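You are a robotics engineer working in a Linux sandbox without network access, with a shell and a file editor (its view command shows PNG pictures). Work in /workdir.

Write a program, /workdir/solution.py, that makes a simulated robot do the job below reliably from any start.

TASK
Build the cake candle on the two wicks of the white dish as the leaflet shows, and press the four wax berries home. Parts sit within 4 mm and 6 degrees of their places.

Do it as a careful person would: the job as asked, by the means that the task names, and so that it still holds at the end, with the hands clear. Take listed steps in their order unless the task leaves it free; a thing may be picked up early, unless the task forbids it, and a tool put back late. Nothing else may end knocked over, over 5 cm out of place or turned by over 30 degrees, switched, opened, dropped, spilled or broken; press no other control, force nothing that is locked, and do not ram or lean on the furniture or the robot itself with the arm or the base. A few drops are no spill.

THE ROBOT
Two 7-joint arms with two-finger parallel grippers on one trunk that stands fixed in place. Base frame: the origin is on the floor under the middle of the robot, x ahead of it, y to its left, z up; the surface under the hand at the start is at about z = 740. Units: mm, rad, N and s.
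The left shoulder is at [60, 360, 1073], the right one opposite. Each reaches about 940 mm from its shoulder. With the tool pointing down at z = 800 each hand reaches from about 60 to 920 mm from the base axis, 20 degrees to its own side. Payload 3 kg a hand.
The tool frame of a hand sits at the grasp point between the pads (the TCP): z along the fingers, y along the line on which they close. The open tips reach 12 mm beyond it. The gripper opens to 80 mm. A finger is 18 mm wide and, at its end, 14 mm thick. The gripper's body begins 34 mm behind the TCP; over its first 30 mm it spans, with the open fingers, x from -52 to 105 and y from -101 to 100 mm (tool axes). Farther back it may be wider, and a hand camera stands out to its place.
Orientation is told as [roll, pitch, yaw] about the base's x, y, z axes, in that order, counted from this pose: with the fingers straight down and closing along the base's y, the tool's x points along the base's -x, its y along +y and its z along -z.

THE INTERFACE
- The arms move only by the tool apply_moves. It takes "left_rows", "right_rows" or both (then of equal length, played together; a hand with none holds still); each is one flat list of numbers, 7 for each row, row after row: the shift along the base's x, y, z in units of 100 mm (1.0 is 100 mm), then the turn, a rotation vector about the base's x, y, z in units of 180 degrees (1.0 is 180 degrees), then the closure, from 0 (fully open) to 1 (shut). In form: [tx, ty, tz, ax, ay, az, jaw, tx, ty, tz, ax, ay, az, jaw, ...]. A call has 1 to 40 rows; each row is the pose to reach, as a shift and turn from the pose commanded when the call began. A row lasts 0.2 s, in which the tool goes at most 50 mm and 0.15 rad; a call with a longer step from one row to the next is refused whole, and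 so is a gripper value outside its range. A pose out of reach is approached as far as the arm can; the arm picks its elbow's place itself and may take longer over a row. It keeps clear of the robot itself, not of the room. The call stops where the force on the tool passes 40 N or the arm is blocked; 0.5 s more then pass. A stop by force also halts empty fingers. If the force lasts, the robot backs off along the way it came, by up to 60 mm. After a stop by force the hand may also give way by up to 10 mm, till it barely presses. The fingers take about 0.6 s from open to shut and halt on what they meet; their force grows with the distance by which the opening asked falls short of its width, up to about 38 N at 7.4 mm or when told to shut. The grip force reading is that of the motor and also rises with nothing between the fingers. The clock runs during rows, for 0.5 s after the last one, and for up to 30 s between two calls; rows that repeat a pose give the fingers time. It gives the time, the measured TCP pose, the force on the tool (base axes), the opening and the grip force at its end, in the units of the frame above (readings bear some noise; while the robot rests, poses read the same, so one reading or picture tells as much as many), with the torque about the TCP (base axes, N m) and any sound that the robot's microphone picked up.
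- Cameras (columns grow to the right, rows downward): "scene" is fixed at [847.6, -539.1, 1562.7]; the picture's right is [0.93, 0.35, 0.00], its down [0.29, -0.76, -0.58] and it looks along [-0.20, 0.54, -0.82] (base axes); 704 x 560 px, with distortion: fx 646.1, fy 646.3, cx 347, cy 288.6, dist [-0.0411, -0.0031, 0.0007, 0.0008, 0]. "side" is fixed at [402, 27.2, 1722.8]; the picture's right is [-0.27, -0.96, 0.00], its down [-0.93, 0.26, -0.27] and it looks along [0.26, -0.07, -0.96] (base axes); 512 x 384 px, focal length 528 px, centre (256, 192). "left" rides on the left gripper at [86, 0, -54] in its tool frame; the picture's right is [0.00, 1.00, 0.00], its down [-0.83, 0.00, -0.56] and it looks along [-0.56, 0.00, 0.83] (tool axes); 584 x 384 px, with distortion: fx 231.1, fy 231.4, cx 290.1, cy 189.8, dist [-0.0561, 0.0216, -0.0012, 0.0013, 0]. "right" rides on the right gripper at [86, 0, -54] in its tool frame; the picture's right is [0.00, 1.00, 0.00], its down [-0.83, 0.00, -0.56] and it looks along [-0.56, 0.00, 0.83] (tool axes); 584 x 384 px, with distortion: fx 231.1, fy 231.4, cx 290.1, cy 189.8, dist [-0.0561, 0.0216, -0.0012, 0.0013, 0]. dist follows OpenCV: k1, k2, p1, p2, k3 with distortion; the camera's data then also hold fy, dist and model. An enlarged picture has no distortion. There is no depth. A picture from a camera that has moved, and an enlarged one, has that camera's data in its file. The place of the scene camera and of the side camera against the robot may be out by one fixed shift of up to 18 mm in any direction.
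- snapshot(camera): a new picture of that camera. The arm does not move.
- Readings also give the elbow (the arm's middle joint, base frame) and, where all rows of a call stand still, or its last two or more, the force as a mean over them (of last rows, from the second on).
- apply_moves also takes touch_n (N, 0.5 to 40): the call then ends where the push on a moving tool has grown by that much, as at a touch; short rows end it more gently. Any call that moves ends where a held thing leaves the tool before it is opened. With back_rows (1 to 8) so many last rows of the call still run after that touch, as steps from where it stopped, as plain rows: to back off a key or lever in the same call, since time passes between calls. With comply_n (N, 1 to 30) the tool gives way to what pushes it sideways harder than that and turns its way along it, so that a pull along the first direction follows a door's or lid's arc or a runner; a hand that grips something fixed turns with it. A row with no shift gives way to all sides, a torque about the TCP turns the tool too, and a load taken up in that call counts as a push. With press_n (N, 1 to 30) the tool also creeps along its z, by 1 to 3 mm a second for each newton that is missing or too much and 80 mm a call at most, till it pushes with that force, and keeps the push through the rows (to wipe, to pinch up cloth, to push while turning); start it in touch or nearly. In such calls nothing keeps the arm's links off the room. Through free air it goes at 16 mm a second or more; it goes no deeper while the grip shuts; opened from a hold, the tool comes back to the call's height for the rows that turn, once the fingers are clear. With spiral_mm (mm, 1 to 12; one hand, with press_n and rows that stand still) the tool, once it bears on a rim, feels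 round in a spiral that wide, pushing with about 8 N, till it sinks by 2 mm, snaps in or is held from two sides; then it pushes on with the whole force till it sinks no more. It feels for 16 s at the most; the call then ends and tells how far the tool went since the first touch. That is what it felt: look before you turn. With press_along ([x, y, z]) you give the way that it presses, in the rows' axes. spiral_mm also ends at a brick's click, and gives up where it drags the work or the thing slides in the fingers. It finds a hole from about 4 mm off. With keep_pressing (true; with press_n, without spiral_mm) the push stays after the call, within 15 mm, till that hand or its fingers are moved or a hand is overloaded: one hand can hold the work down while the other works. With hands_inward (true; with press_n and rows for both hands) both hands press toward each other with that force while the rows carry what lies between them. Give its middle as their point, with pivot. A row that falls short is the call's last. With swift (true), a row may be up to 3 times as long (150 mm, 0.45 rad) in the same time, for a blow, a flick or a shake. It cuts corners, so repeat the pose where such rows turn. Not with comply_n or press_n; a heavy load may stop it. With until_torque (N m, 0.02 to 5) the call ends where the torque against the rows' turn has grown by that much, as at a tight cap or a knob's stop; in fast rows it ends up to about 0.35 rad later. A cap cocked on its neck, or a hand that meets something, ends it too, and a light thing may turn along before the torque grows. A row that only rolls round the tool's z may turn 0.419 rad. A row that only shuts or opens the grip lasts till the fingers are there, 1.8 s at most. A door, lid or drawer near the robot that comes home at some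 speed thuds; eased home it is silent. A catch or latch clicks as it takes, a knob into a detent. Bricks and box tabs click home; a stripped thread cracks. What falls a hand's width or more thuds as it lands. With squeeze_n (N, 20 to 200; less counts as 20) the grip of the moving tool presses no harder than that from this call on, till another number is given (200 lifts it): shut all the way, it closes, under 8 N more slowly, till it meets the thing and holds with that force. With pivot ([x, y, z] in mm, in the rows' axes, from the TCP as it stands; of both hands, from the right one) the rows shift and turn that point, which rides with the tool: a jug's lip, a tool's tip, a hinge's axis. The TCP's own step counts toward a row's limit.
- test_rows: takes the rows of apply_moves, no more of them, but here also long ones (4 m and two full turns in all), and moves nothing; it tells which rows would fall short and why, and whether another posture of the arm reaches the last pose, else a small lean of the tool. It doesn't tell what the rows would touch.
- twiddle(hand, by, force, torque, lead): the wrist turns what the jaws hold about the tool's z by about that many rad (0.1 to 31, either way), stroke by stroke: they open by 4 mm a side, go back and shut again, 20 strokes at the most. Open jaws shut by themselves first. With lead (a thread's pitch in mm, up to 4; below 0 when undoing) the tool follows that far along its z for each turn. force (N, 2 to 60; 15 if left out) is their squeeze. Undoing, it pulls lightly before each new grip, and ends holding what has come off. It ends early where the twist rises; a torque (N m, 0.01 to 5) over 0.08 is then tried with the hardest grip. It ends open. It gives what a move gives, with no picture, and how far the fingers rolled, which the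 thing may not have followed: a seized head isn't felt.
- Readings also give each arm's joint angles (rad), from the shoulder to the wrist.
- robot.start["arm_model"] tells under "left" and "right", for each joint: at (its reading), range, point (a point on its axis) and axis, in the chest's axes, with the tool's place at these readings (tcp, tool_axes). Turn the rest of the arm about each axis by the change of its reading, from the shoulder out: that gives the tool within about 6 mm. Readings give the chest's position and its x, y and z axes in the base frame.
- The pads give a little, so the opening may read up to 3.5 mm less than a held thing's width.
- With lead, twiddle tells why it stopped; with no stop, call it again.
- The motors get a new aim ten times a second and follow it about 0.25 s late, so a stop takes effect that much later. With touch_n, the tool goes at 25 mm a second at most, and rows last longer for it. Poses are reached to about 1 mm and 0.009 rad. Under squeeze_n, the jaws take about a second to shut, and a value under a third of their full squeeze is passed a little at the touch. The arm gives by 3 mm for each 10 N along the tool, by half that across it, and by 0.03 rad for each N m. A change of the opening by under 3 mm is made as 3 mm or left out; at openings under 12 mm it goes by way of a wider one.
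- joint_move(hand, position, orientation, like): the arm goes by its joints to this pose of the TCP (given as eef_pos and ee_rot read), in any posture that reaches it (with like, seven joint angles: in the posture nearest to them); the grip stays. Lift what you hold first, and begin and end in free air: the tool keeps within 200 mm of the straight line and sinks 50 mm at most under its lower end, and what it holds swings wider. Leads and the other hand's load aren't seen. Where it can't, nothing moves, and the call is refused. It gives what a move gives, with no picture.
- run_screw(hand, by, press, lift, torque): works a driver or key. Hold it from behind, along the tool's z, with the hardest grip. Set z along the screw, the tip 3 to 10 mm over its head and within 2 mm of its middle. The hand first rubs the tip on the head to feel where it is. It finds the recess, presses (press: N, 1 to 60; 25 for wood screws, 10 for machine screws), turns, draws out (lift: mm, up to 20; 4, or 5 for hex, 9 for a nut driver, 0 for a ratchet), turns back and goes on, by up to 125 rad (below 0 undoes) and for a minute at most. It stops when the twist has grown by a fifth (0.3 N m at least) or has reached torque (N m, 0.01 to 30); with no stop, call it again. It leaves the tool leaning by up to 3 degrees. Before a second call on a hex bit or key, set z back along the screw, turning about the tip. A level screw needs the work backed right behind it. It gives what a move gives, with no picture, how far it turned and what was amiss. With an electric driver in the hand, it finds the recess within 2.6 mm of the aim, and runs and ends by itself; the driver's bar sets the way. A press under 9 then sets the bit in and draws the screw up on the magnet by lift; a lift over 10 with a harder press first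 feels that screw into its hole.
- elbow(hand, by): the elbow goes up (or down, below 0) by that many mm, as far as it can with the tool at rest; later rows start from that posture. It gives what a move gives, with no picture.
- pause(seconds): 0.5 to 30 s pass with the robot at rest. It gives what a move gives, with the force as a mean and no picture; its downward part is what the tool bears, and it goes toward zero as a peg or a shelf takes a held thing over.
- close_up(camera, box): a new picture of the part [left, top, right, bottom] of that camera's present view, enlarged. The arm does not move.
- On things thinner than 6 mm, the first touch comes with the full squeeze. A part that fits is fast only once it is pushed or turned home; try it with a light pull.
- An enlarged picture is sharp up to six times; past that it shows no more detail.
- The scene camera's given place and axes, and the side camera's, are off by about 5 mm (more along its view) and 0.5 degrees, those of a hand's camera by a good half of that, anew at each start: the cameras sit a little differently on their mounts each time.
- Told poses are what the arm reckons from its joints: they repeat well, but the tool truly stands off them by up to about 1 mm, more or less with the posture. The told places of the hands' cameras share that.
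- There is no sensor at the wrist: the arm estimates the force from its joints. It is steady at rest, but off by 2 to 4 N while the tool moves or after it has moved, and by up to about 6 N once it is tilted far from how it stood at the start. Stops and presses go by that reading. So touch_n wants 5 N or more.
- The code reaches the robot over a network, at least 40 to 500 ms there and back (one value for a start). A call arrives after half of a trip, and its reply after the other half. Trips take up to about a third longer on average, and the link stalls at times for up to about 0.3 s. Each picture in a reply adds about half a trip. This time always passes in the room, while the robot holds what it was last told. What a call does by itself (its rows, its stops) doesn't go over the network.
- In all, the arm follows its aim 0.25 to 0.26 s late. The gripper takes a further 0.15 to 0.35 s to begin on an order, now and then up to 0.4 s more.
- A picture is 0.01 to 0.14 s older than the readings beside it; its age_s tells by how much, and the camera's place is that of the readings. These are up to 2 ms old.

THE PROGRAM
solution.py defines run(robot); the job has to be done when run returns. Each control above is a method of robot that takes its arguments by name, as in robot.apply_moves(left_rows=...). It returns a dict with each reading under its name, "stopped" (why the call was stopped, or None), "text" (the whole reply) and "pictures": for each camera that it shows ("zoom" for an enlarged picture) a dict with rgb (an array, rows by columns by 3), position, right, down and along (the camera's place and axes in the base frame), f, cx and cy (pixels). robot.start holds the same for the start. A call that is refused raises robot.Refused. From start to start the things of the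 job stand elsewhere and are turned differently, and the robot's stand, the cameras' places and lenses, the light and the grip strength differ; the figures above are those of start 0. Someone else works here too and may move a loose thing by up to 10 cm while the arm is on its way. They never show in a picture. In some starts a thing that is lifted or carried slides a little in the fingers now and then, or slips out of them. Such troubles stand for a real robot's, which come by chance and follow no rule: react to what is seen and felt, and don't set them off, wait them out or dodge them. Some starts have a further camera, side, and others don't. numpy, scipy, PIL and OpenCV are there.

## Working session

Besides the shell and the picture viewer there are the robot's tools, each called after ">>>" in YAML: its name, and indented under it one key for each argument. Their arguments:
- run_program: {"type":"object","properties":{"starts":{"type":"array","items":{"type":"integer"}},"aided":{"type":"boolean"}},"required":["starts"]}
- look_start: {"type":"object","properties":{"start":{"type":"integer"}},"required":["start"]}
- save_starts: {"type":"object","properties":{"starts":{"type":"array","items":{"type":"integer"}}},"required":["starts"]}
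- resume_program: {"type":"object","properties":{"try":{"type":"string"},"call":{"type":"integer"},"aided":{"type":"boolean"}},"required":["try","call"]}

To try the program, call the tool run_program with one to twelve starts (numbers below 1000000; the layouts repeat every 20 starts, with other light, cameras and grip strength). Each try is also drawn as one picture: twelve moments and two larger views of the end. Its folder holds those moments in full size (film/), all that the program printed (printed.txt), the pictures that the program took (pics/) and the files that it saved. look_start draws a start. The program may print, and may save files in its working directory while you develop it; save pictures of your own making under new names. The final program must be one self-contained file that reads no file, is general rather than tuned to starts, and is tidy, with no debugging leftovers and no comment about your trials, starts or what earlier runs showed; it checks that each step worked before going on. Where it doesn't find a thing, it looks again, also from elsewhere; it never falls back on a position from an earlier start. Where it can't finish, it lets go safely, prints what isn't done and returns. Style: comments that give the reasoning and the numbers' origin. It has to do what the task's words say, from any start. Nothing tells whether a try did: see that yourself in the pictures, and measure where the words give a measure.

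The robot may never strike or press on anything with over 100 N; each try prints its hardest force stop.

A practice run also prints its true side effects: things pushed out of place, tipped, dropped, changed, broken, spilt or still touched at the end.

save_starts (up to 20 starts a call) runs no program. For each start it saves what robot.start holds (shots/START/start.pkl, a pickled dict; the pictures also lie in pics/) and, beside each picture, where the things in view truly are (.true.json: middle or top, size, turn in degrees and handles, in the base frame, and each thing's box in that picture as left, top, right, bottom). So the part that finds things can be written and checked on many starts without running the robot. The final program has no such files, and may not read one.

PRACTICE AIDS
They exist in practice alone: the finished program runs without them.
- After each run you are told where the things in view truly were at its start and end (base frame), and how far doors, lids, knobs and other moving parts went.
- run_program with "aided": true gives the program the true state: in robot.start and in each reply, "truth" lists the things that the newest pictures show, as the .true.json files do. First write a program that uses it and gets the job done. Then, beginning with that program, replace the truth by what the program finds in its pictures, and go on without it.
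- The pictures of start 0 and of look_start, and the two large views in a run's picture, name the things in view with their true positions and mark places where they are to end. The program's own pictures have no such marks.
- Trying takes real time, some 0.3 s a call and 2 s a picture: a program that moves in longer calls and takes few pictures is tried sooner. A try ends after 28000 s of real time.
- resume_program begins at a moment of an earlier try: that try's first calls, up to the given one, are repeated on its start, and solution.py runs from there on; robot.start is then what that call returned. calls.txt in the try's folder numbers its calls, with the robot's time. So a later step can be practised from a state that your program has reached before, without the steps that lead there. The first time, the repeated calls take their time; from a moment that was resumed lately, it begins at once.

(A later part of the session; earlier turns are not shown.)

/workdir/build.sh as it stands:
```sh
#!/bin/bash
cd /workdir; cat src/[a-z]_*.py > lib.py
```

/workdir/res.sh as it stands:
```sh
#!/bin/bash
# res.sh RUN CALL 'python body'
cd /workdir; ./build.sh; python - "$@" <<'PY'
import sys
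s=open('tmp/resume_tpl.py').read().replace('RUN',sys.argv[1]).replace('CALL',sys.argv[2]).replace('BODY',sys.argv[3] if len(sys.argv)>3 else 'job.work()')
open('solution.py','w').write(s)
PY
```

```bash
cd /workdir; ./build.sh; cp tmp/full.py solution.py; cat src/d_fit.py src/e_find.py | head -500
```

```text
# ---------------------------------------------------------------------------------------------
# Measuring: a part's outline is laid over the pictures and moved till it fits
# ---------------------------------------------------------------------------------------------
def slab(size, rings, corner=4.5):
    """A block with rounded corners, from rings of (inset, height) over its underside's middle."""
    points = []
    for (inset, z), quarter, step in product(rings, range(4), range(4)):
        angle = (quarter + step / 3) * np.pi / 2
        sign = np.sign([np.cos((quarter + 0.5) * np.pi / 2), np.sin((quarter + 0.5) * np.pi / 2)])
        centre = sign * (np.array(size) / 2 - corner - inset)
        points.append([*(centre + corner * np.array([np.cos(angle), np.sin(angle)])), z])
    return np.array(points)


def lathe(profile):
    """A round solid about the z axis, from (z, radius) pairs."""
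    angles = np.arange(24) * np.pi / 12
    return np.array([[r * np.cos(a), r * np.sin(a), z] for z, r in profile for a in angles])


# Each shape is a list of convex pieces. The cream is a plate with a rim of beads; its shape spans their crowns.
SHAPES = {kind: [slab(LAYER, [(0, 0), (0, thickness)])] for kind, thickness in THICKNESS.items()}
BEAD = lathe([(5 + 5 * np.sin(angle), 5.2 * np.cos(angle)) for angle in np.linspace(-1.2, 1.2, 7)])
SHAPES["cream"] = [np.vstack([slab(LAYER, [(3, 0), (3, 10)], 3)] + [BEAD + (x, y, 0) for x in (-55, 55) for y in (-20, 20)])]
SHAPES["dish"] = [slab(DISH, [(0.5, 2), (0, 4), (0, 7), (1.5, DISH_TOP)], 5)]
SHAPES["block"] = [slab(BLOCK[:2], [(0, 0), (0, BLOCK[2])])]
TOP_FACES = {kind: [slab(LAYER, [(0, THICKNESS[kind])])] for kind in THICKNESS if kind != "cream"}
SHAPES.update({kind: [lathe(profile), lathe(PEG)] for kind, profile in PROFILE.items()})
# A finger pad's outline as its own camera sees it, from the middle of its gripping face.
SHAPES["pad"] = [np.array([[side * x, y, z] for side in (1, -1) for y in (0.6, 9.4)
                           for x, z in ((9.45, -5.3), (9.45, 6.2), (8.7, 9.1), (6.55, 11.25), (3.65, 12))])]


@cache
def surface_points(kind):
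    points = np.vstack(SHAPES[kind])
    if kind in PROFILE:
        return points
    (x, y, top) = points.max(0)
    return np.array(list(product(np.linspace(-x, x, int(x / 2.5)), np.linspace(-y, y, int(y / 2.5)), (top / 3, top))))


@dataclass(eq=False)
class Part:
    kind: str
    pose: np.ndarray       # of a slab: its underside's middle, x along it; of a berry: z to the tip
    inverted: bool = False     # only the icing has a wrong way up

    @property
    def place(self):
        return self.pose[:3, 3]

    @property
    def is_berry(self):
        return self.kind in PROFILE

    @property
    def lies_flat(self):
        """Whether a layer rests on the table alone. The lowest thing to lean on is the dish's rim."""
        return self.surface()[:, 2].max() < TABLE + THICKNESS[self.kind] + DISH_TOP - 1.5

    def surface(self):
        """Points on it, close enough together that no finger passes between them."""
        return put(self.pose, surface_points(self.kind))

    def hides(self, points, eye):
        """Whether its bounding box lies between the eye and any of these points."""
        shape, lines = np.vstack(SHAPES[self.kind]), put(inv(self.pose), np.linspace(points, eye, 100))
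        return np.all((lines > shape.min(0)) & (lines < shape.max(0)), -1).any()

    def solids(self, margin=0.0):
        """The convex pieces in the base frame, each blown up by the margin."""
        return [put(self.pose, piece + margin * np.sign(piece - piece.mean(0))) for piece in SHAPES[self.kind]]


def outline(view, pieces, pose):
    """Points of convex pieces on their common outline in a view, with pixels and outward normals."""
    found, hulls = [], []
    for piece in pieces:
        pixels = view.pixels(put(pose, piece)).astype(np.float32)
        order = cv2.convexHull(pixels, returnPoints=False)[:, 0]
        order = np.r_[order, order[0]]
        run = np.r_[0, np.cumsum(norm(np.diff(pixels[order], axis=0), axis=1))]
        stops = np.linspace(0, run[-1], int(np.clip(run[-1] / 4, 24, 140)), endpoint=False)
        points, ahead = [np.stack([np.interp(stops + lead, run, piece[order, k]) for k in range(3)], 1) for lead in (0, 0.5)]
        here = view.pixels(put(pose, points))
        tangents = unit(view.pixels(put(pose, ahead)) - here)
        found.append((points, here, tangents[:, ::-1] * (1, -1)))
        hulls.append(pixels[order])
    bare = [[all(cv2.pointPolygonTest(hull, tuple(pixel), True) < -2 for k, hull in enumerate(hulls) if k != own)
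             for pixel in found[own][1]] for own in range(len(found))]
    return [np.vstack([piece[column][keep] for piece, keep in zip(found, bare)]) for column in range(3)]


def likeness(view, kind, solids=()):
    """1 where a view has the part's colour, -1 where not, 0 where the hand or a solid is before it."""
    return (2 * view.mask(kind).astype(np.float32) - 1) * view.clear(solids)


def cover(part, views, likes):
    """The square mm of its own colour that a part covers in the views, less those of other colours."""
    return sum(like[view.covered(part.solids()) > 0].sum() / view.scale(part.place) ** 2 for view, like in zip(views, likes))


class Trace:
    """Where a part's outline truly runs in a view, within a reach (mm) of where it is expected."""

    def __init__(self, view, like, kind, pose, reach):
        points, pixels, normals = outline(view, TOP_FACES.get(kind, SHAPES[kind]), pose)
        if kind == "cream":            # only at the crowns, 10 mm apart, does it reach its shape's outline
            beads = points[:, :2] + (55, 20)
            points[:, :2] -= np.where(np.abs(points[:, :2]) < (55, 20), wrap(beads, 10), 0)
            pixels = view.pixels(put(pose, points))
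        scale = view.scale(put(pose, points))
        span = int(np.clip(reach * np.median(scale), 3, 90)) + 4
        steps = np.arange(-span, span + 1.0)
        lines = view.sample(pixels[:, None] + steps[:, None] * normals[:, None], like)
        seen = np.all(lines[:, span - 4:span + 5] != 0, 1)
        # Going outward, the part ends where the longest run of its colour ends.
        total = np.cumsum(lines - 1e-3, axis=1)
        end = np.argmax(total - np.minimum.accumulate(total, axis=1), axis=1)
        near = np.take_along_axis(lines, np.clip(end[:, None] + np.arange(-3, 5), 0, 2 * span), 1)
        good = (near[:, :3].mean(1) > 0.3) & (near[:, -3:].mean(1) < -0.3) & (end >= 3) & (end < 2 * span - 3)
        shift = steps[end] + 0.5
        if kind in TOP_FACES:
            # Where a side shows beyond the top's edge, only its shade marks that edge. It is
            # taken once the other edges have brought the outline close.
            side = np.sum((view.pixels(put(pose, points * (1, 1, 0))) - pixels) * normals, 1)
            shift[side > 1] = 0
            good = np.where(side > 1, (side > 4) & (reach < 2.5) & seen & (lines[:, span - 3] > 0), good)
            seen &= (side <= 1) | (side > 4)
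        # The colour test shifts a blurred edge a little; the steepest change of colour does not.
        fine = shift[:, None] + np.arange(-3.5, 4, 0.5)
        colours = view.sample(pixels[:, None] + fine[..., None] * normals[:, None])
        weight = np.sum((colours[:, 2:] - colours[:, :-2]) ** 2, axis=2) ** 2 + 1e-6
        shift = np.sum(weight * fine[:, 1:-1], 1) / weight.sum(1)
        self.view, self.points, self.normals, self.scale = view, points[good], normals[good], scale[good]
        self.pixels = (pixels + shift[:, None] * normals)[good]
        self.visible = np.count_nonzero(seen | good)

    def misfit(self, pose, camera=None):
        """By how many mm the outline at this pose passes each traced point."""
        return np.sum((self.view.pixels(put(pose, self.points), camera) - self.pixels) * self.normals, 1) / self.scale


def fit(kind, guess, views, slack, reach=8.0, solids=(), holder=None):
    """The pose that fits these views best, and the share of the visible outline that agrees with it.

    slack tells how far the pose may be from the guess, along and about its own axes (mm, rad).
    The pose of a part that a hand holds is given and returned in that hand's frame.
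    """
    likes = [likeness(view, kind, solids) for view in views]
    slack = np.array(slack, float)
    # Knobbly outlines may run a little inside or outside the shape; one view cannot tell that from distance.
    swell = 0.0 if kind in TOP_FACES else 0.5 if kind in PROFILE else 0.1 if len(views) == 1 else 1.0
    state = np.zeros(10)

    def pose_of(state):
        return guess @ frame(state[:3] * slack[:3], state[3:6] * slack[3:])

    def shown(state):
        """The part's pose for each view. The two arms' told poses disagree by up to 2 mm."""
        if holder is None:
            return [pose_of(state)] * len(views)
        return [frame(2 * state[7:] * (view.hand is not holder)) @ view.tools[holder] @ pose_of(state) for view in views]

    def errors(state):
        return [trace.misfit(pose) + swell * state[6] for trace, pose in zip(traces, shown(state))]

    for width in np.maximum([reach, reach * 0.6, reach * 0.3, 1.5, 1.0], 1.0):
        traces = [Trace(view, like, kind, pose, width) for view, like, pose in zip(views, likes, shown(state))]
        state = least_squares(lambda s: np.r_[tamed(np.concatenate(errors(s)), width / 2), s], state, max_nfev=8).x
    agreeing = sum(np.count_nonzero(np.abs(error) < 1 + 1 / trace.scale) for trace, error in zip(traces, errors(state)))
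    return pose_of(state), agreeing / max(sum(trace.visible for trace in traces), 24)


def tamed(errors, width):
    """Errors whose squares grow only slowly beyond the width, so that stray ones count for little."""
    return np.sign(errors) * width * np.sqrt(np.log1p((errors / width) ** 2))


def calibrate(hand, views, parts):
    """Finds how the camera truly sits on the hand, and with that where these flat parts lie.

    It is the one mount with which all views agree on the parts and show the pads in their places.
    """
    sightings = [(view, likeness(view, part.kind), k) for view in views for k, part in enumerate(parts) if view.shows(part.place)]
    pads = [(view, 2 * view.mask("pad").astype(np.float32) - 1, view.tool @ flat(0, 0, 0, turn) @ frame((0, view.opening / 2, 0)))
            for view in views for turn in (0, np.pi)]
    state = np.zeros(6 + 3 * len(parts))

    def unpack(state):
        mount = hand.told_mount @ frame(state[:3], state[3:6] / 200)
        return mount, [part.pose @ flat(x, y, 0, turn / 50) for part, (x, y, turn) in zip(parts, state[6:].reshape(-1, 3))]

    for reach in (12, 8, 4, 2, 1.5):
        hand.mount, poses = unpack(state)
        traces = [(Trace(view, like, parts[k].kind, poses[k], reach), k) for view, like, k in sightings]
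        pad_traces = [(Trace(view, like, "pad", pose, reach * 0.7), pose) for view, like, pose in pads]

        def misfit(state):
            mount, poses = unpack(state)
            errors = [trace.misfit(poses[k], trace.view.tool @ mount) for trace, k in traces]
            errors += [2 * trace.misfit(pose, trace.view.tool @ mount) for trace, pose in pad_traces]
            return np.r_[tamed(np.concatenate(errors), reach / 4), state / 10]

        state = least_squares(misfit, state, max_nfev=6).x
    hand.mount, poses = unpack(state)
    for part, pose in zip(parts, poses):
        part.pose = pose


# ---------------------------------------------------------------------------------------------
# Finding: the views vote on a map of the table
# ---------------------------------------------------------------------------------------------
CELL = 3.0
MAP_CORNER = np.array([270.0, -510.0])      # the map covers what the hands can reach
GRID = np.stack(np.meshgrid(np.arange(260), np.arange(340), indexing="ij"), -1) * CELL + MAP_CORNER


def cells(z):
    return np.dstack([GRID, np.full(GRID.shape[:2], z)])


def votes(views, images, points, quorum=1):
    """For each point, the mean of what the images (1, -1, or 0 for no say) show there; less where few have a say."""
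    said = np.array([view.sample(view.pixels(points), image) for view, image in zip(views, images)])
    return said.sum(0) / np.maximum(np.abs(said).sum(0), quorum)


def footprint(part, margin=0.0):
    """The map's cells under a part."""
    mask = np.zeros(GRID.shape[:2], np.uint8)
    indices = np.round((np.vstack(part.solids(margin))[:, :2] - MAP_CORNER) / CELL).astype(np.int32)
    return cv2.fillConvexPoly(mask, cv2.convexHull(indices[:, ::-1].copy()), 1) > 0


def best_rectangle(said, size, hollow):
    """The rectangle that is fullest, but for its hollow, and has least round it: score (to 1.5) and pose."""
    offsets = np.stack(np.meshgrid(*[np.arange(-36, 37) * CELL] * 2, indexing="ij"), -1)
    best = (-np.inf, None)
    for yaw in np.radians(np.arange(0, 180, 4)):
        local = np.abs(offsets @ flat(0, 0, 0, yaw)[:2, :2])
        outside = np.max(local - np.array(size) / 2, -1)
        inner, ring = (outside < -1) & np.any(2 * local >= hollow, -1), (outside > 2) & (outside < 12)
        scores = cv2.filter2D(said, -1, inner / inner.sum() - 0.5 * ring / ring.sum(), borderType=cv2.BORDER_CONSTANT)
        cell = np.unravel_index(np.argmax(scores), scores.shape)
        if scores[cell] > best[0]:
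            best = (scores[cell], flat(*GRID[cell], TABLE, yaw))
    return best


def find_slab(views, kind, barred, least, neutral=()):
    """A layer or the dish outside the barred cells, if it has the least score. Neutral colours count neither way."""
    images = [likeness(view, kind) for view in views]
    for (view, image), colour in product(zip(views, images), neutral):
        image[view.mask(colour)] = 0
    # Of the dish only the rim counts, which the cake leaves bare.
    size, hollow, top = (DISH, np.add(LAYER, 12), DISH_TOP) if kind == "dish" else (LAYER, (0, 0), THICKNESS[kind])
    score, pose = best_rectangle(np.where(barred, -0.3, votes(views, images, cells(TABLE + top))), size, hollow)
    note('slab', kind, score, pose[:2, 3])
    return Part(kind, pose) if score > least else None


def fallen_layers(views, kind, floor, borders, solids):
    """Guesses at a layer that rests on something: it fills room in which nearly all views show its colour."""
    likes = [likeness(view, kind, solids) for view in views]
    room = np.array([cells(z) for z in np.arange(floor + 3, TABLE + 120, 6)])
    labels, _ = ndimage.label(np.array([votes(views, likes, points, 4) > 0.7 for points in room]) & ~borders.in_leaflet(room))
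    guesses = []
    for label in np.flatnonzero(np.bincount(labels.ravel())[1:] * 6 * CELL ** 2 > 15000) + 1:      # a quarter of a layer
        blob = room[labels == label]
        along = np.linalg.eigh(np.cov(blob.T))[1][:, -1]
        middle = axes(blob.mean(0), along, across(UP, along))
        poses = [middle @ frame((shift, 0, 0), (roll, 0, 0)) @ frame((0, 0, -THICKNESS[kind] / 2))
                 for shift in range(-30, 31, 10) for roll in np.radians(range(-90, 91, 15))]
        guesses += sorted(poses, key=lambda pose: cover(Part(kind, pose), views, likes))[-3:]
    return guesses


def berry_spots(view, kind):
    """The pixels in the middle of the blobs that have a berry's colour and about its size."""
    mask = cv2.morphologyEx(view.mask(kind) * view.clear(), cv2.MORPH_CLOSE, np.ones((3, 3)))
    count, _, stats, middles = cv2.connectedComponentsWithStats(mask)
    if count < 2:
        return np.zeros((0, 2))
    # A berry shows about 300 square mm; the margins allow for slant and for a berry on the cake.
    area = stats[1:, cv2.CC_STAT_AREA] / view.scale(view.on_plane(middles[1:], TABLE + 10)) ** 2
    return middles[1:][(area > 70) & (area < 1100)]


def find_berries(views, kind, screens):
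    """Where the rays to blobs of this colour cross, the best supported first: the point and the views that see it.

    Over half of the views have to agree, not counting those in which one of these parts screens the point.
    """
    rays = [(view, view.rays(spots)) for view in views if len(spots := berry_spots(view, kind))]
    clear = {view: view.clear() for view in views}
    found = []
    for (one, these), (two, those) in combinations(rays, 2):
        for this, that in product(these, those):
            lengths = np.linalg.lstsq(np.c_[this, -that], two.eye - one.eye, rcond=None)[0]
            ends = one.eye + lengths[0] * this, two.eye + lengths[1] * that
            point = np.mean(ends, 0)
            on_map = np.all((point > (*MAP_CORNER, TABLE + 2)) & (point < (*GRID[-1, -1], TABLE + WICK_TOP + 10)))
            if on_map and this @ that < 0.98 and norm(ends[0] - ends[1]) < 6:
                misses = np.array([norm(np.cross(point - view.eye, directions), axis=1).min() for view, directions in rays])
                found.append((np.sum(np.maximum(7 - misses, 0)), np.count_nonzero(misses < 7), point))
    berries = []
    for _, agreeing, point in sorted(found, key=lambda entry: -entry[0]):
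        if all(norm(point - other) > 15 for other, _ in berries):
            seeing = [view for view in views if view.sample(view.pixels(point[None]), clear[view])[0]
                      and not any(part.hides(point, view.eye) for part in screens)]
            if len(seeing) > 1 and agreeing > 0.55 * len(seeing):
                berries.append((point, seeing))
    return berries


def berry_near(views, kind, point, others=()):
    """The middle of the berry that these close views show within 25 mm of the point, but for these other solids."""
    rows, sums = [np.eye(3) * 0.02], [point * 0.02]        # with one view, the distance stays as it was
    for view in views:
        scale = view.scale(point)
        blobs = ndimage.binary_fill_holes(ndimage.binary_closing(view.mask(kind), iterations=2))       # glints leave cracks
        # Wearing 3.5 mm off the blob takes away the peg and parts berries that touch.
        body = cv2.distanceTransform(blobs.astype(np.uint8), cv2.DIST_L2, 3) > 3.5 * scale
        middles = cv2.connectedComponentsWithStats(body * (1 - view.covered(others)))[3][1:]
        misses = norm(middles - view.pixels(point), axis=1) / scale
        if misses.min(initial=99) > 25:
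            raise Trouble(f"the {kind} is not where it was")
        ray = view.rays(middles[np.argmin(misses)])[0]
        rows.append(np.eye(3) - np.outer(ray, ray))
        sums.append(rows[-1] @ view.eye)
    return np.linalg.lstsq(np.vstack(rows), np.concatenate(sums), rcond=None)[0]


def lying_berry(views, kind, point, *known):
    """The pose of the berry at this point, and how well it agrees: it is tried in all directions."""
    likes = [np.maximum(likeness(view, kind), -0.4) for view in views]     # masks err on the small side

    def merit(pose):
        return cover(Part(kind, pose), views, likes)

    # From upright: a blackberry rests at 87 degrees and a strawberry at 114; either may lean or stand.
    guesses = [flat(*point, heading) @ frame(turn=(0, tilt, 0))
               for heading in np.radians(np.arange(0, 360, 20)) for tilt in np.radians([20, 55, 87, 114, 160])]
    fits = [fit(kind, guess, views, (4, 4, 4, 0.4, 0.4, 0), 5) for guess in (*sorted(guesses, key=merit)[-3:], *known)]
    pose, agreement = max(fits, key=lambda found: merit(found[0]))
    return raised(pose, max(0, TABLE - Part(kind, pose).surface()[:, 2].min())), agreement


PATCH = np.stack(np.meshgrid(*[np.arange(-40, 41) / 4] * 2, 0, indexing="ij"), -1)[:, :, 0]     # 16 points to a square mm


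def hole_near(view, place, see_through=False):
    """The middle of the hole within 6 mm of this pose's origin, in its xy plane; or None.

    It is dark, unless the camera looks right through it at another colour.
    """
    colours = view.sample(view.pixels(put(place, PATCH))) + 1
    shades = np.log(colours / np.percentile(colours, 70, axis=(0, 1)))
    labels, count = ndimage.label((shades[..., 1] < -0.6) | see_through & ((np.ptp(shades, axis=2) > 0.3) | (shades[..., 1] > 0.5)))
    for hole in sorted((PATCH[labels == k + 1] for k in range(count)), key=len, reverse=True):
        if 4 < len(hole) / 16 < 70 and norm(hole.mean(0)) < 6:      # square mm: the holes are 4 and 6 mm wide
            note('hole', hole.mean(0), len(hole) / 16)
            return hole.mean(0)
    return None


def is_upside_down(view, pose):
    """Whether the icing shows its underside. Only there are its wick holes countersunk, wider than the sockets."""
    radius = norm(PATCH, axis=2)

    def mouth(along):
        green = view.sample(view.pixels(put(pose, PATCH + (along, 0, THICKNESS[ORDER[-1]]))))[..., 1]
        return np.count_nonzero((radius < 6) & (green < 0.88 * np.median(green[(radius > 6) & (radius < 8)])))

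    note('mouths', [mouth(along) / 16 for along in (*WICKS, -13, 13)])
    return sum(mouth(along) for along in WICKS) > sum(mouth(along) for along, _ in SOCKETS[:2])


def lengthwise(view, kind, pose):
    """How far a layer lies along its x from this pose, by its end or its hole toward +x; 0 if neither shows."""
    shifts, top = np.arange(-16, 16, 0.25), THICKNESS[kind]

    def steps(z):
        """The change of colour over 1.5 mm about each shift, averaged across the layer beside its holes."""
        points = put(pose, [[(LAYER[0] / 2 + shift, y, z) for y in range(-18, 19) if abs(y) > 5] for shift in shifts])
        shade = np.log(view.sample(view.pixels(points)) + 3).mean(1)
        return norm(shade[6:] - shade[:-6], axis=1)

    if kind in TOP_FACES and view.shows(put(pose, (LAYER[0] / 2 + 16, 0, top))):
        # The top's edge may be only a step of a tenth in shade. Unlike a shadow, it has the outline right beyond it.
        edge, beyond = steps(top), steps(0 if put(inv(pose), view.eye)[0] > LAYER[0] / 2 else top)
        peaks = np.flatnonzero((edge > 0.08) & (edge == ndimage.maximum_filter(edge, 5)) & (ndimage.maximum_filter(beyond, 11) > 0.25))
        return shifts[peaks[0] + 3] if len(peaks) else 0
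    for shift in (0, 10, -10):
        bore = pose @ frame((WICKS[1] + shift, 0, top - 2))       # under a chamfer 2 mm deep
        hole = hole_near(view, bore, unit(view.eye - bore[:3, 3]) @ bore[:3, 2] > 0.9)
        if hole is not None:
            return shift + hole[0]
    return 0


def table_images(views, parts):
    """1 where a view shows bare table or one of the parts, -1 where it shows something else."""
    solids = [solid for part in parts for solid in part.solids(5)]
    return [(2 * (view.mask("wood") | view.mask("mat") | view.covered(solids)).astype(np.float32) - 1) * view.clear() for view in views]


class Borders:
    """The table's near edge, and the leaflets that stand like tents in a row along its far side."""

    SIDEWAYS = np.arange(-540, 541, CELL)

    def __init__(self, views):
        images, middle = table_images(views, []), np.abs(GRID[0, :, 1]) < 300
        bare, xs, ys = votes(views, images, cells(TABLE))[:, middle], GRID[:, 0, 0], GRID[0, middle, 1]
        self.near = np.median(xs[np.argmin(np.cumsum(bare[:100] + 0.3, axis=0), 0)])
        # The cake's leaflet hides the table over more than half of this width, from one straight line on.
        far = xs[150 + np.argmax(np.cumsum(bare[150:], axis=0), 0)]
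        lines = product(np.arange(-0.2, 0.2, 0.01), xs[150:230])
        slope, x = max(lines, key=lambda line: np.sum(np.maximum(5 - np.abs(far - line[0] * ys - line[1]), 0)))
        self.foot = flat(x, 0, TABLE, -np.arctan(slope))
        # Beside it parts may lie behind that line, as far back as a third of the views see the table.
        depths = np.arange(0, LEAFLET[1], CELL)
        strip = put(self.foot, [[(depth, aside, 0) for aside in self.SIDEWAYS] for depth in depths])
        seen = ndimage.uniform_filter(votes(views, images, strip), (5, 1))
        spans = [np.abs(self.SIDEWAYS - centre) < LEAFLET[0] / 2 + 3 for centre in np.arange(-300, 301, CELL)]
        self.depths = ndimage.median_filter(np.max(depths[:, None] * (seen > -0.3), axis=0), 9)
        self.depths[min(spans, key=lambda span: seen[2:4, span].sum())] = 0
        # The other leaflets are the white patches at the row's ends. They may stand before the line.
        white = votes(views, [likeness(view, "white") for view in views], strip - 90 * self.foot[:3, 0]) > 0.7
        for rows, columns in ndimage.find_objects(ndimage.label(ndimage.binary_opening(white, np.ones((4, 4))))[0]):
            if np.abs(self.SIDEWAYS[columns]).max() > 430:
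                self.depths[columns] = np.minimum(self.depths[columns], depths[rows.start] - 90)
        note('leaflet', x, slope, self.SIDEWAYS[min(spans, key=lambda span: seen[2:4, span].sum())].mean())

    def beyond_foot(self, points):
        return put(inv(self.foot), points)[..., 0]

    def in_leaflet(self, points):
        local = put(inv(self.foot), points)
        return local[..., 0] > np.interp(local[..., 1], self.SIDEWAYS, self.depths) - 4

    def surface(self):
        """Points on the leaflets' two sheets. They lean by 20 degrees; 17 are on the safe side."""
        feet = np.c_[self.depths, self.SIDEWAYS, np.zeros(len(self.depths))]
        slope = np.tan(np.radians(17))
        return np.vstack([put(self.foot, feet + (x, 0, z)) for z in np.arange(0, LEAFLET[2] + 12, 8) for x in (z * slope, LEAFLET[1] - z * slope)])


def find_blocks(views):
    """The berry block has the table's colour, so it is known by its row of four dark holes."""
    images = []
    for view in views:
        green = view.colours[..., 2]
        dark = cv2.morphologyEx(green, cv2.MORPH_BLACKHAT, np.ones((9, 9))) > 0.3
        images.append((2 * cv2.dilate(dark.astype(np.float32), np.ones((3, 3))) - 1) * view.clear())
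    labels, _ = ndimage.label(votes(views, images, cells(TABLE + BLOCK[2])) > 0.2)
    holes = np.array([GRID[patch].mean((0, 1)) for patch in ndimage.find_objects(labels) if max(labels[patch].shape) < 7])
    blocks = []
    for a, b in combinations(holes, 2):
        if abs(norm(b - a) - 3 * BLOCK_PITCH) < 4 and all(norm(holes - a - (b - a) * k / 3, axis=1).min() < 3.5 for k in (1, 2)):
            blocks.append(Part("block", flat(*(a + b) / 2, TABLE, np.arctan2(*(b - a)[::-1]))))
    return blocks


def find_clutter(views, parts, borders):
    """Points that fill the other things: the room through which nearly no view sees the table."""
    images = table_images(views, parts)
    for view, image in zip(views, images):
        rows, columns = np.nonzero(image < 0)
        spots = view.on_plane(np.c_[columns, rows], TABLE)
        image[rows, columns] *= (spots[:, 0] > borders.near + 6) & (borders.beyond_foot(spots) < -8)    # not floor or leaflet
    points = []
    for z in TABLE + np.arange(6, 64, 8):                                     # the tape gun is 58 high
        points.append(cells(z + 3)[ndimage.binary_opening(votes(views, images, cells(z)) < -0.6, np.ones((3, 3)))])
    return np.vstack(points)
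```

>>> run_program:
  starts: [312]

```text
start 312: the program ran to its end; ended at 981 s after 734 calls; force stops 0; side effects: none; picture: runs/068_start312/film.png
truly, at the start (base frame, mm): wicked cake dish middle [699.0, 55.0, 787.0], turned -81.0 degrees; brown wax sponge middle [750.0, 212.0, 747.0], turned -1.0 degrees; wax cream layer middle [536.0, -63.0, 745.0], turned -40.0 degrees; pink wax sponge middle [470.0, -211.0, 747.0], turned -137.0 degrees; wax cream layer middle [531.0, 118.0, 745.0], turned 1.0 degrees; yellow wax sponge middle [547.0, 234.0, 747.0], turned 1.0 degrees; green wax icing middle [830.0, -136.0, 746.0], turned 46.0 degrees; wax strawberry middle [872.0, 192.0, 750.0], turned -3.0 degrees; wax blackberry middle [729.0, 278.0, 749.0], turned 7.0 degrees; wax blackberry middle [579.0, 45.0, 749.0], turned -5.0 degrees; wax strawberry middle [853.0, 69.0, 750.0], turned 9.0 degrees; red tape gun middle [654.0, 375.0, 769.0], turned 0.0 degrees; brown carton right bottom flap middle [540.0, 555.0, 744.0], turned to -0.0 degrees (shut 90.0, open 0.0); brown carton right wall middle [620.0, 555.0, 744.0], turned to 2.0 degrees (shut 90.0, open 0.0); unwicked tin middle [670.0, -358.0, 753.0], turned -90.0 degrees; brown carton back bottom flap middle [536.0, 585.0, 750.0], turned to 0.0 degrees (shut 90.0, open 0.0)
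truly, at the end (base frame, mm): wicked cake dish middle [699.0, 55.0, 787.0], turned -81.0 degrees; brown wax sponge middle [700.0, 55.0, 756.0], turned -81.0 degrees; wax cream layer middle [700.0, 55.0, 792.0], turned 98.0 degrees; pink wax sponge middle [699.0, 56.0, 780.0], turned -81.0 degrees; wax cream layer middle [699.0, 55.0, 768.0], turned 98.0 degrees; yellow wax sponge middle [699.0, 55.0, 804.0], turned -81.0 degrees; green wax icing middle [699.0, 56.0, 816.0], turned 98.0 degrees; wax strawberry middle [692.0, 103.0, 829.0], turned 83.0 degrees; wax blackberry middle [697.0, 69.0, 827.0], turned 114.0 degrees; wax blackberry middle [701.0, 43.0, 827.0], turned 113.0 degrees; wax strawberry middle [706.0, 8.0, 829.0], turned -97.0 degrees; brown carton back bottom flap middle [536.0, 585.0, 750.0], turned to 0.0 degrees (shut 90.0, open 0.0); red tape gun middle [654.0, 375.0, 769.0], turned 0.0 degrees; unwicked tin middle [670.0, -450.0, 753.0], turned -90.0 degrees; unwicked tin middle [670.0, -358.0, 753.0], turned -90.0 degrees; brown carton right wall middle [620.0, 555.0, 744.0], turned to 2.0 degrees (shut 90.0, open 0.0)
truly, parts that move: brown carton right bottom flap turns from 90 (shut) to 0 (open) degrees: -0 at the start, -0 to -0 on the way, -0 at the end; brown carton right wall turns from 90 (shut) to 0 (open) degrees: 2 at the start, 2 to 2 on the way, 2 at the end; brown carton back bottom flap turns from 90 (shut) to 0 (open) degrees: 0 at the start, 0 to 0 on the way, 0 at the end; brown carton back wall turns from 90 (shut) to 0 (open) degrees: 178 at the start, 178 to 178 on the way, 178 at the end; brown carton right top flap turns from 90 (shut) to 0 (open) degrees: -0 at the start, -0 to -0 on the way, -0 at the end; brown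 carton back top flap turns from 90 (shut) to 0 (open) degrees: 0 at the start, 0 to 0 on the way, 0 at the end
The cake candle is built and its berries are home.
```

```bash
cd /workdir; cat runs/068_start312/printed.txt; grep -n -E 'TROUBLE|slid|CANNOT' runs/068_start312/notes.txt; cat src/f_scene.py
```

```text
The cake candle is built and its berries are home.
# ---------------------------------------------------------------------------------------------
# What stands where
# ---------------------------------------------------------------------------------------------
class Scene:
    """The latest knowledge of the table, and how much room it leaves a hand."""

    def __init__(self):
        self.dish = None
        self.stacked = 0               # layers of ORDER that are on the wicks
        self.seated = []               # entries of SOCKETS whose berry is in ...
        self.pressed = []              # ... and has snapped home
        self.loose = []                # layers and berries that lie about
        self.blocks = []
        self.clutter = np.zeros((0, 3))    # points on all other things
        self.borders = None

    def seat(self, level):
        """Where the layer with this index belongs."""
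        return raised(self.dish.pose, DISH_TOP + sum(THICKNESS[kind] for kind in ORDER[:level]))

    def socket(self, along):
        """Where the berry at this place along the icing belongs."""
        return self.seat(len(ORDER)) @ frame((along, 0, -BASE))

    def cake(self):
        """What is on the dish."""
        return ([Part(kind, self.seat(level)) for level, kind in enumerate(ORDER[:self.stacked])]
                + [Part(kind, self.socket(along)) for along, kind in self.seated])

    def seated_solids(self):
        """The berries on the cake. A loose one that touches them would blend into them in a picture."""
        return [solid for part in self.cake() if part.is_berry for solid in part.solids(2)]

    def wicks(self):
        return put(self.dish.pose, [(along, 0, z) for along in WICKS for z in np.arange(WICK_TOP, DISH_TOP, -4)])

    def obstacles(self, but=None):
        parts = [self.dish] + self.cake() + self.loose
        return np.vstack([self.clutter, self.wicks()] + [part.surface() for part in parts if part is not but])

    def room(self, pose, opening, obstacles, load=None):
        """A hand's least distance from the obstacles (30 at most), and from the table."""
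        boxes = hand_boxes(opening)
        if load is not None:
            held = np.vstack(load.solids())
            boxes = np.r_[boxes, [np.c_[held.min(0), held.max(0)]]]
        points = put(pose, np.vstack([corners(box) for box in boxes]))
        close = np.all((obstacles > points.min(0) - 30) & (obstacles < points.max(0) + 30), 1)
        local = put(inv(pose), obstacles[close])
        outside = np.maximum(np.maximum(boxes[:, None, :, 0] - local, local - boxes[:, None, :, 1]), 0)
        return norm(outside, axis=2).min(initial=30), points[:, 2].min() - TABLE

    def free_spots(self, radius):
        """Places on the table with this much room round them, the roomiest first."""
        obstacles = self.obstacles()
        spots = cells(TABLE)[::5, ::5].reshape(-1, 3)
        spots = spots[(spots[:, 0] > self.borders.near + 60) & (self.borders.beyond_foot(spots) < -100) & (np.abs(spots[:, 1]) < 300), :2]
        to_any = KDTree(obstacles[:, :2]).query(spots)[0]
        # The palm is 101 mm to either side and 46 mm over the finger tips.
        to_tall = KDTree(obstacles[obstacles[:, 2] > TABLE + 30, :2]).query(spots)[0]
        merit = np.minimum(to_any, radius + 35) + 0.4 * np.minimum(to_tall, 140) - 0.04 * norm(spots - (550, 0), axis=1)
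        return [spots[k] for k in np.argsort(-merit) if to_any[k] > radius]

    def has_grown(self, views, share):
        """Whether the next layer's colour shows over this share of where its top face belongs."""
        if self.stacked == len(ORDER):
            return False
        kind = ORDER[self.stacked]
        face = put(self.seat(self.stacked), slab(LAYER, [(5, THICKNESS[kind])]))
        shown = np.concatenate([view.mask(kind)[view.covered([face]) * view.clear() > 0] for view in views])
        note('face', kind, shown.mean())
        return np.count_nonzero(shown) > share * len(shown)

    def update(self, views):
        """Finds the dish and the loose layers roughly."""
        self.borders = Borders(views)
        barred = self.borders.in_leaflet(cells(TABLE))
        if self.dish is None:
            dish = find_slab(views, "dish", barred, 0.65)
        else:          # layers may now cover much of it, but it is within 10 cm of where it was
            far = norm(GRID - self.dish.place[:2], axis=2) > DISH[0] / 2 + 130
            dish = find_slab(views, "dish", barred | far, 0.35, set(ORDER[:self.stacked + 1]) - {"cream"})
        if dish is None:
            raise Missing("the dish does not show")
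        if self.dish is not None and abs(wrap(yaw_of(dish.pose) - yaw_of(self.dish.pose))) > np.pi / 2:
            dish.pose = dish.pose @ flat(0, 0, 0, np.pi)        # keeps the sockets' sides as they were
        self.dish, self.loose = dish, []
        barred |= footprint(dish, 3)
        for kind in ORDER[self.stacked:]:
            layer = find_slab(views, kind, barred, 0.8)
            if layer is not None:
                self.loose.append(layer)
                barred |= footprint(layer, -3)

    def masking(self, part, pose):
        """The solids that reach high enough to hide a part at this pose, or that share its colour."""
        lowest = put(pose, surface_points(part.kind))[:, 2].min()
        taller = [other for other in self.cake() + [berry for berry in self.loose if berry.is_berry] if other.surface()[:, 2].max() > lowest]
        white = [other for other in [self.dish] + self.cake() + self.loose if {part.kind, other.kind} <= {"cream", "dish"}]
        return [solid for other in taller + white if other is not part for solid in other.solids(2)]

    def fit_layer(self, layer, views, guesses, least):
        """Gives a layer the pose, free in all six ways, that agrees best near these guesses; if that is enough."""
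        fits = [fit(layer.kind, guess, [view for view in views if view.shows(guess[:3, 3])], (6, 6, 6, 0.15, 0.15, 0.1), 8, self.masking(layer, guess))
                for guess in guesses]
        fits = [(pose, agreement) for pose, agreement in fits if agreement > least and not self.borders.in_leaflet(pose[:3, 3])]
        if fits:
            layer.pose = max(fits, key=lambda found: found[1])[0]
            note('layer', layer.kind, len(guesses), layer.place, layer.pose[:3, 0], layer.pose[:3, 2], max(found[1] for found in fits), layer.lies_flat)
            if layer.lies_flat:
                layer.pose = flat(*layer.place[:2], TABLE, yaw_of(layer.pose))
        return bool(fits)

    def add_layers(self, views):
        """Measures the layers that lie flat, and looks for the others: one that was dropped may rest on anything."""
        self.loose = [layer for layer in self.loose if self.fit_layer(layer, views, [layer.pose], 0.75)]
        for kind in (Counter(ORDER[self.stacked:]) - Counter(layer.kind for layer in self.loose)).elements():
            layer, guesses = Part(kind, np.eye(4)), []
            for floor in (frame(TABLE * UP), self.seat(self.stacked)):       # the cake hides nothing that is on top of it
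                guesses += fallen_layers(views, kind, floor[2, 3], self.borders, self.masking(layer, floor))
            if self.fit_layer(layer, views, guesses, 0.65):
                self.loose.append(layer)
        # One that slipped over the wicks may have slid home by itself, or may hang on one of them.
        seat = self.seat(self.stacked)[:3, 3]
        over = [layer for layer in self.loose if norm((layer.place - seat)[:2]) < 45]
        if self.has_grown(views, 0.7) and all(norm(layer.place - seat) < 6 for layer in over):
            self.stacked += 1
            self.loose = [layer for layer in self.loose if layer not in over]

    def add_berries(self, views):
        """Finds the berries that are not yet seated; other red things are larger or lie off the table."""
        for view in views:
            view.before = self.seated_solids()
        for kind in PROFILE:
            found = [entry for entry in find_berries(views, kind, self.blocks + self.cake()) if not self.borders.in_leaflet(entry[0])]
            wanted = sum(entry[1] == kind and entry not in self.seated for entry in SOCKETS)
            for point, seeing in found[:wanted]:
                closest = sorted(seeing, key=lambda view: norm(view.eye - point))[:4]
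                self.loose.append(Part(kind, lying_berry(closest, kind, point)[0]))

    def add_clutter(self, views):
        self.blocks = find_blocks(views) or self.blocks         # a dropped layer may cover its holes
        blocks = [block.surface() for block in self.blocks]
        others = find_clutter(views, [self.dish] + self.cake() + self.loose, self.borders)
        self.clutter = np.vstack([*blocks, others, self.borders.surface()])
```

View /workdir/runs/068_start312/film.png

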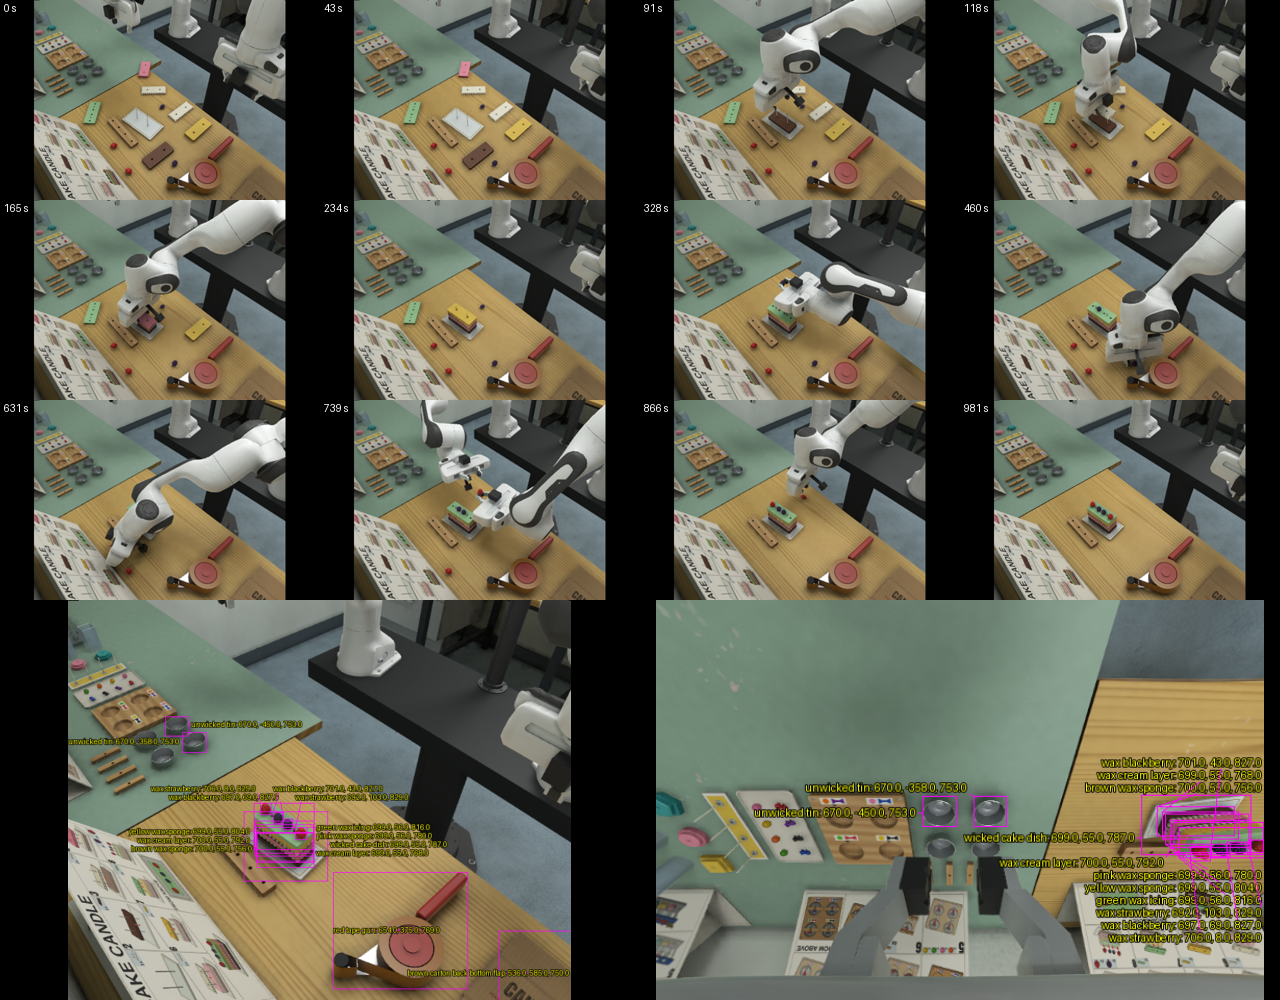

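```bash
cd /workdir; ls runs/067_start312/state_*.pkl | head -30; grep -n -E 'TROUBLE|slid' runs/067_start312/notes.txt | head -20; cat tmp/resume_tpl.py; ./res.sh 067_start312 102
```

```text
runs/067_start312/state_102.pkl
runs/067_start312/state_139.pkl
runs/067_start312/state_176.pkl
runs/067_start312/state_202.pkl
runs/067_start312/state_240.pkl
runs/067_start312/state_26.pkl
runs/067_start312/state_278.pkl
runs/067_start312/state_317.pkl
runs/067_start312/state_38.pkl
runs/067_start312/state_53.pkl
runs/067_start312/state_69.pkl
39:15 c72 TROUBLE the right hand fell short by 18 mm and 0.07 rad (stopped in row 14 (right hand): the held thing left the tool; the commanded pose is now the measured one)
56:26 c108 slid [624.2 128.6 745.5] [2.64 0.01]
74:37 c146 slid [622.8 127.0 745.7] [0.22 0.00]
89:47 c176 TROUBLE there is no room to slide the cream
107:58 c209 slid [622.4 127.5 745.7] [0.00 0.00]
124:69 c247 slid [622.0 127.4 745.2] [0.10 0.00]
141:80 c285 slid [621.8 127.3 745.4] [0.20 0.00]
159:91 c324 slid [621.6 126.8 745.5] [0.33 0.01]
import sys; sys.path.insert(0,'/workdir')
from lib import *
import dbg
def run(robot):
    dbg.attach(robot); dbg.count(robot); job=dbg.restore(robot,'RUN',CALL); dbg.checkpoints()
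    try:
        BODY
    finally: dbg.finish()
```

>>> resume_program:
  try: "067_start312"
  call: 102

```text
start 312: the program ran to its end; ended at 548 s after 177 calls; force stops 0; side effects: none; picture: runs/069_start312/film.png
truly, at the start (base frame, mm): wicked cake dish middle [699.0, 55.0, 787.0], turned -81.0 degrees; brown wax sponge middle [750.0, 212.0, 747.0], turned -1.0 degrees; wax cream layer middle [536.0, -63.0, 745.0], turned -40.0 degrees; pink wax sponge middle [470.0, -211.0, 747.0], turned -137.0 degrees; wax cream layer middle [531.0, 118.0, 745.0], turned 1.0 degrees; yellow wax sponge middle [547.0, 234.0, 747.0], turned 1.0 degrees; green wax icing middle [830.0, -136.0, 746.0], turned 46.0 degrees; wax strawberry middle [872.0, 192.0, 750.0], turned -3.0 degrees; wax blackberry middle [729.0, 278.0, 749.0], turned 7.0 degrees; wax blackberry middle [579.0, 45.0, 749.0], turned -5.0 degrees; wax strawberry middle [853.0, 69.0, 750.0], turned 9.0 degrees; red tape gun middle [654.0, 375.0, 769.0], turned 0.0 degrees; brown carton right bottom flap middle [540.0, 555.0, 744.0], turned to -0.0 degrees (shut 90.0, open 0.0); brown carton right wall middle [620.0, 555.0, 744.0], turned to 2.0 degrees (shut 90.0, open 0.0); unwicked tin middle [670.0, -358.0, 753.0], turned -90.0 degrees; brown carton back bottom flap middle [536.0, 585.0, 750.0], turned to 0.0 degrees (shut 90.0, open 0.0)
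truly, at the end (base frame, mm): wicked cake dish middle [699.0, 55.0, 787.0], turned -81.0 degrees; brown wax sponge middle [699.0, 55.0, 756.0], turned -81.0 degrees; wax cream layer middle [536.0, -63.0, 745.0], turned -40.0 degrees; pink wax sponge middle [470.0, -211.0, 747.0], turned -137.0 degrees; wax cream layer middle [623.0, 68.0, 750.0], turned 90.0 degrees; yellow wax sponge middle [547.0, 234.0, 747.0], turned 1.0 degrees; green wax icing middle [830.0, -136.0, 746.0], turned 46.0 degrees; wax strawberry middle [872.0, 192.0, 750.0], turned -3.0 degrees; wax blackberry middle [729.0, 278.0, 749.0], turned 7.0 degrees; wax blackberry middle [579.0, 45.0, 749.0], turned -5.0 degrees; wax strawberry middle [853.0, 69.0, 750.0], turned 9.0 degrees; red tape gun middle [654.0, 375.0, 769.0], turned 0.0 degrees; brown carton back bottom flap middle [536.0, 585.0, 750.0], turned to 0.0 degrees (shut 90.0, open 0.0); unwicked tin middle [670.0, -450.0, 753.0], turned -90.0 degrees; unwicked tin middle [670.0, -358.0, 753.0], turned -90.0 degrees; brown carton right wall middle [620.0, 555.0, 744.0], turned to 2.0 degrees (shut 90.0, open 0.0)
truly, parts that move: brown carton right bottom flap turns from 90 (shut) to 0 (open) degrees: -0 at the start, -0 to -0 on the way, -0 at the end; brown carton right wall turns from 90 (shut) to 0 (open) degrees: 2 at the start, 2 to 2 on the way, 2 at the end; brown carton back bottom flap turns from 90 (shut) to 0 (open) degrees: 0 at the start, 0 to 0 on the way, 0 at the end; brown carton back wall turns from 90 (shut) to 0 (open) degrees: 178 at the start, 178 to 178 on the way, 178 at the end; brown carton right top flap turns from 90 (shut) to 0 (open) degrees: -0 at the start, -0 to -0 on the way, -0 at the end
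Starting afresh: there is no room to slide the cream.
Starting afresh: there is no room to slide the cream.
Starting afresh: there is no room to slide the cream.
Starting afresh: there is no room to slide the cream.
Starting afresh: there is no room to slide the cream.
Starting afresh: there is no room to slide the cream.
Starting afresh: there is no room to slide the cream.
Starting afresh: there is no room to slide the cream.
Not done: the cream layer, the pink layer, the cream layer, the yellow layer, the green layer, a blackberry, a blackberry, a strawberry, a strawberry.
```

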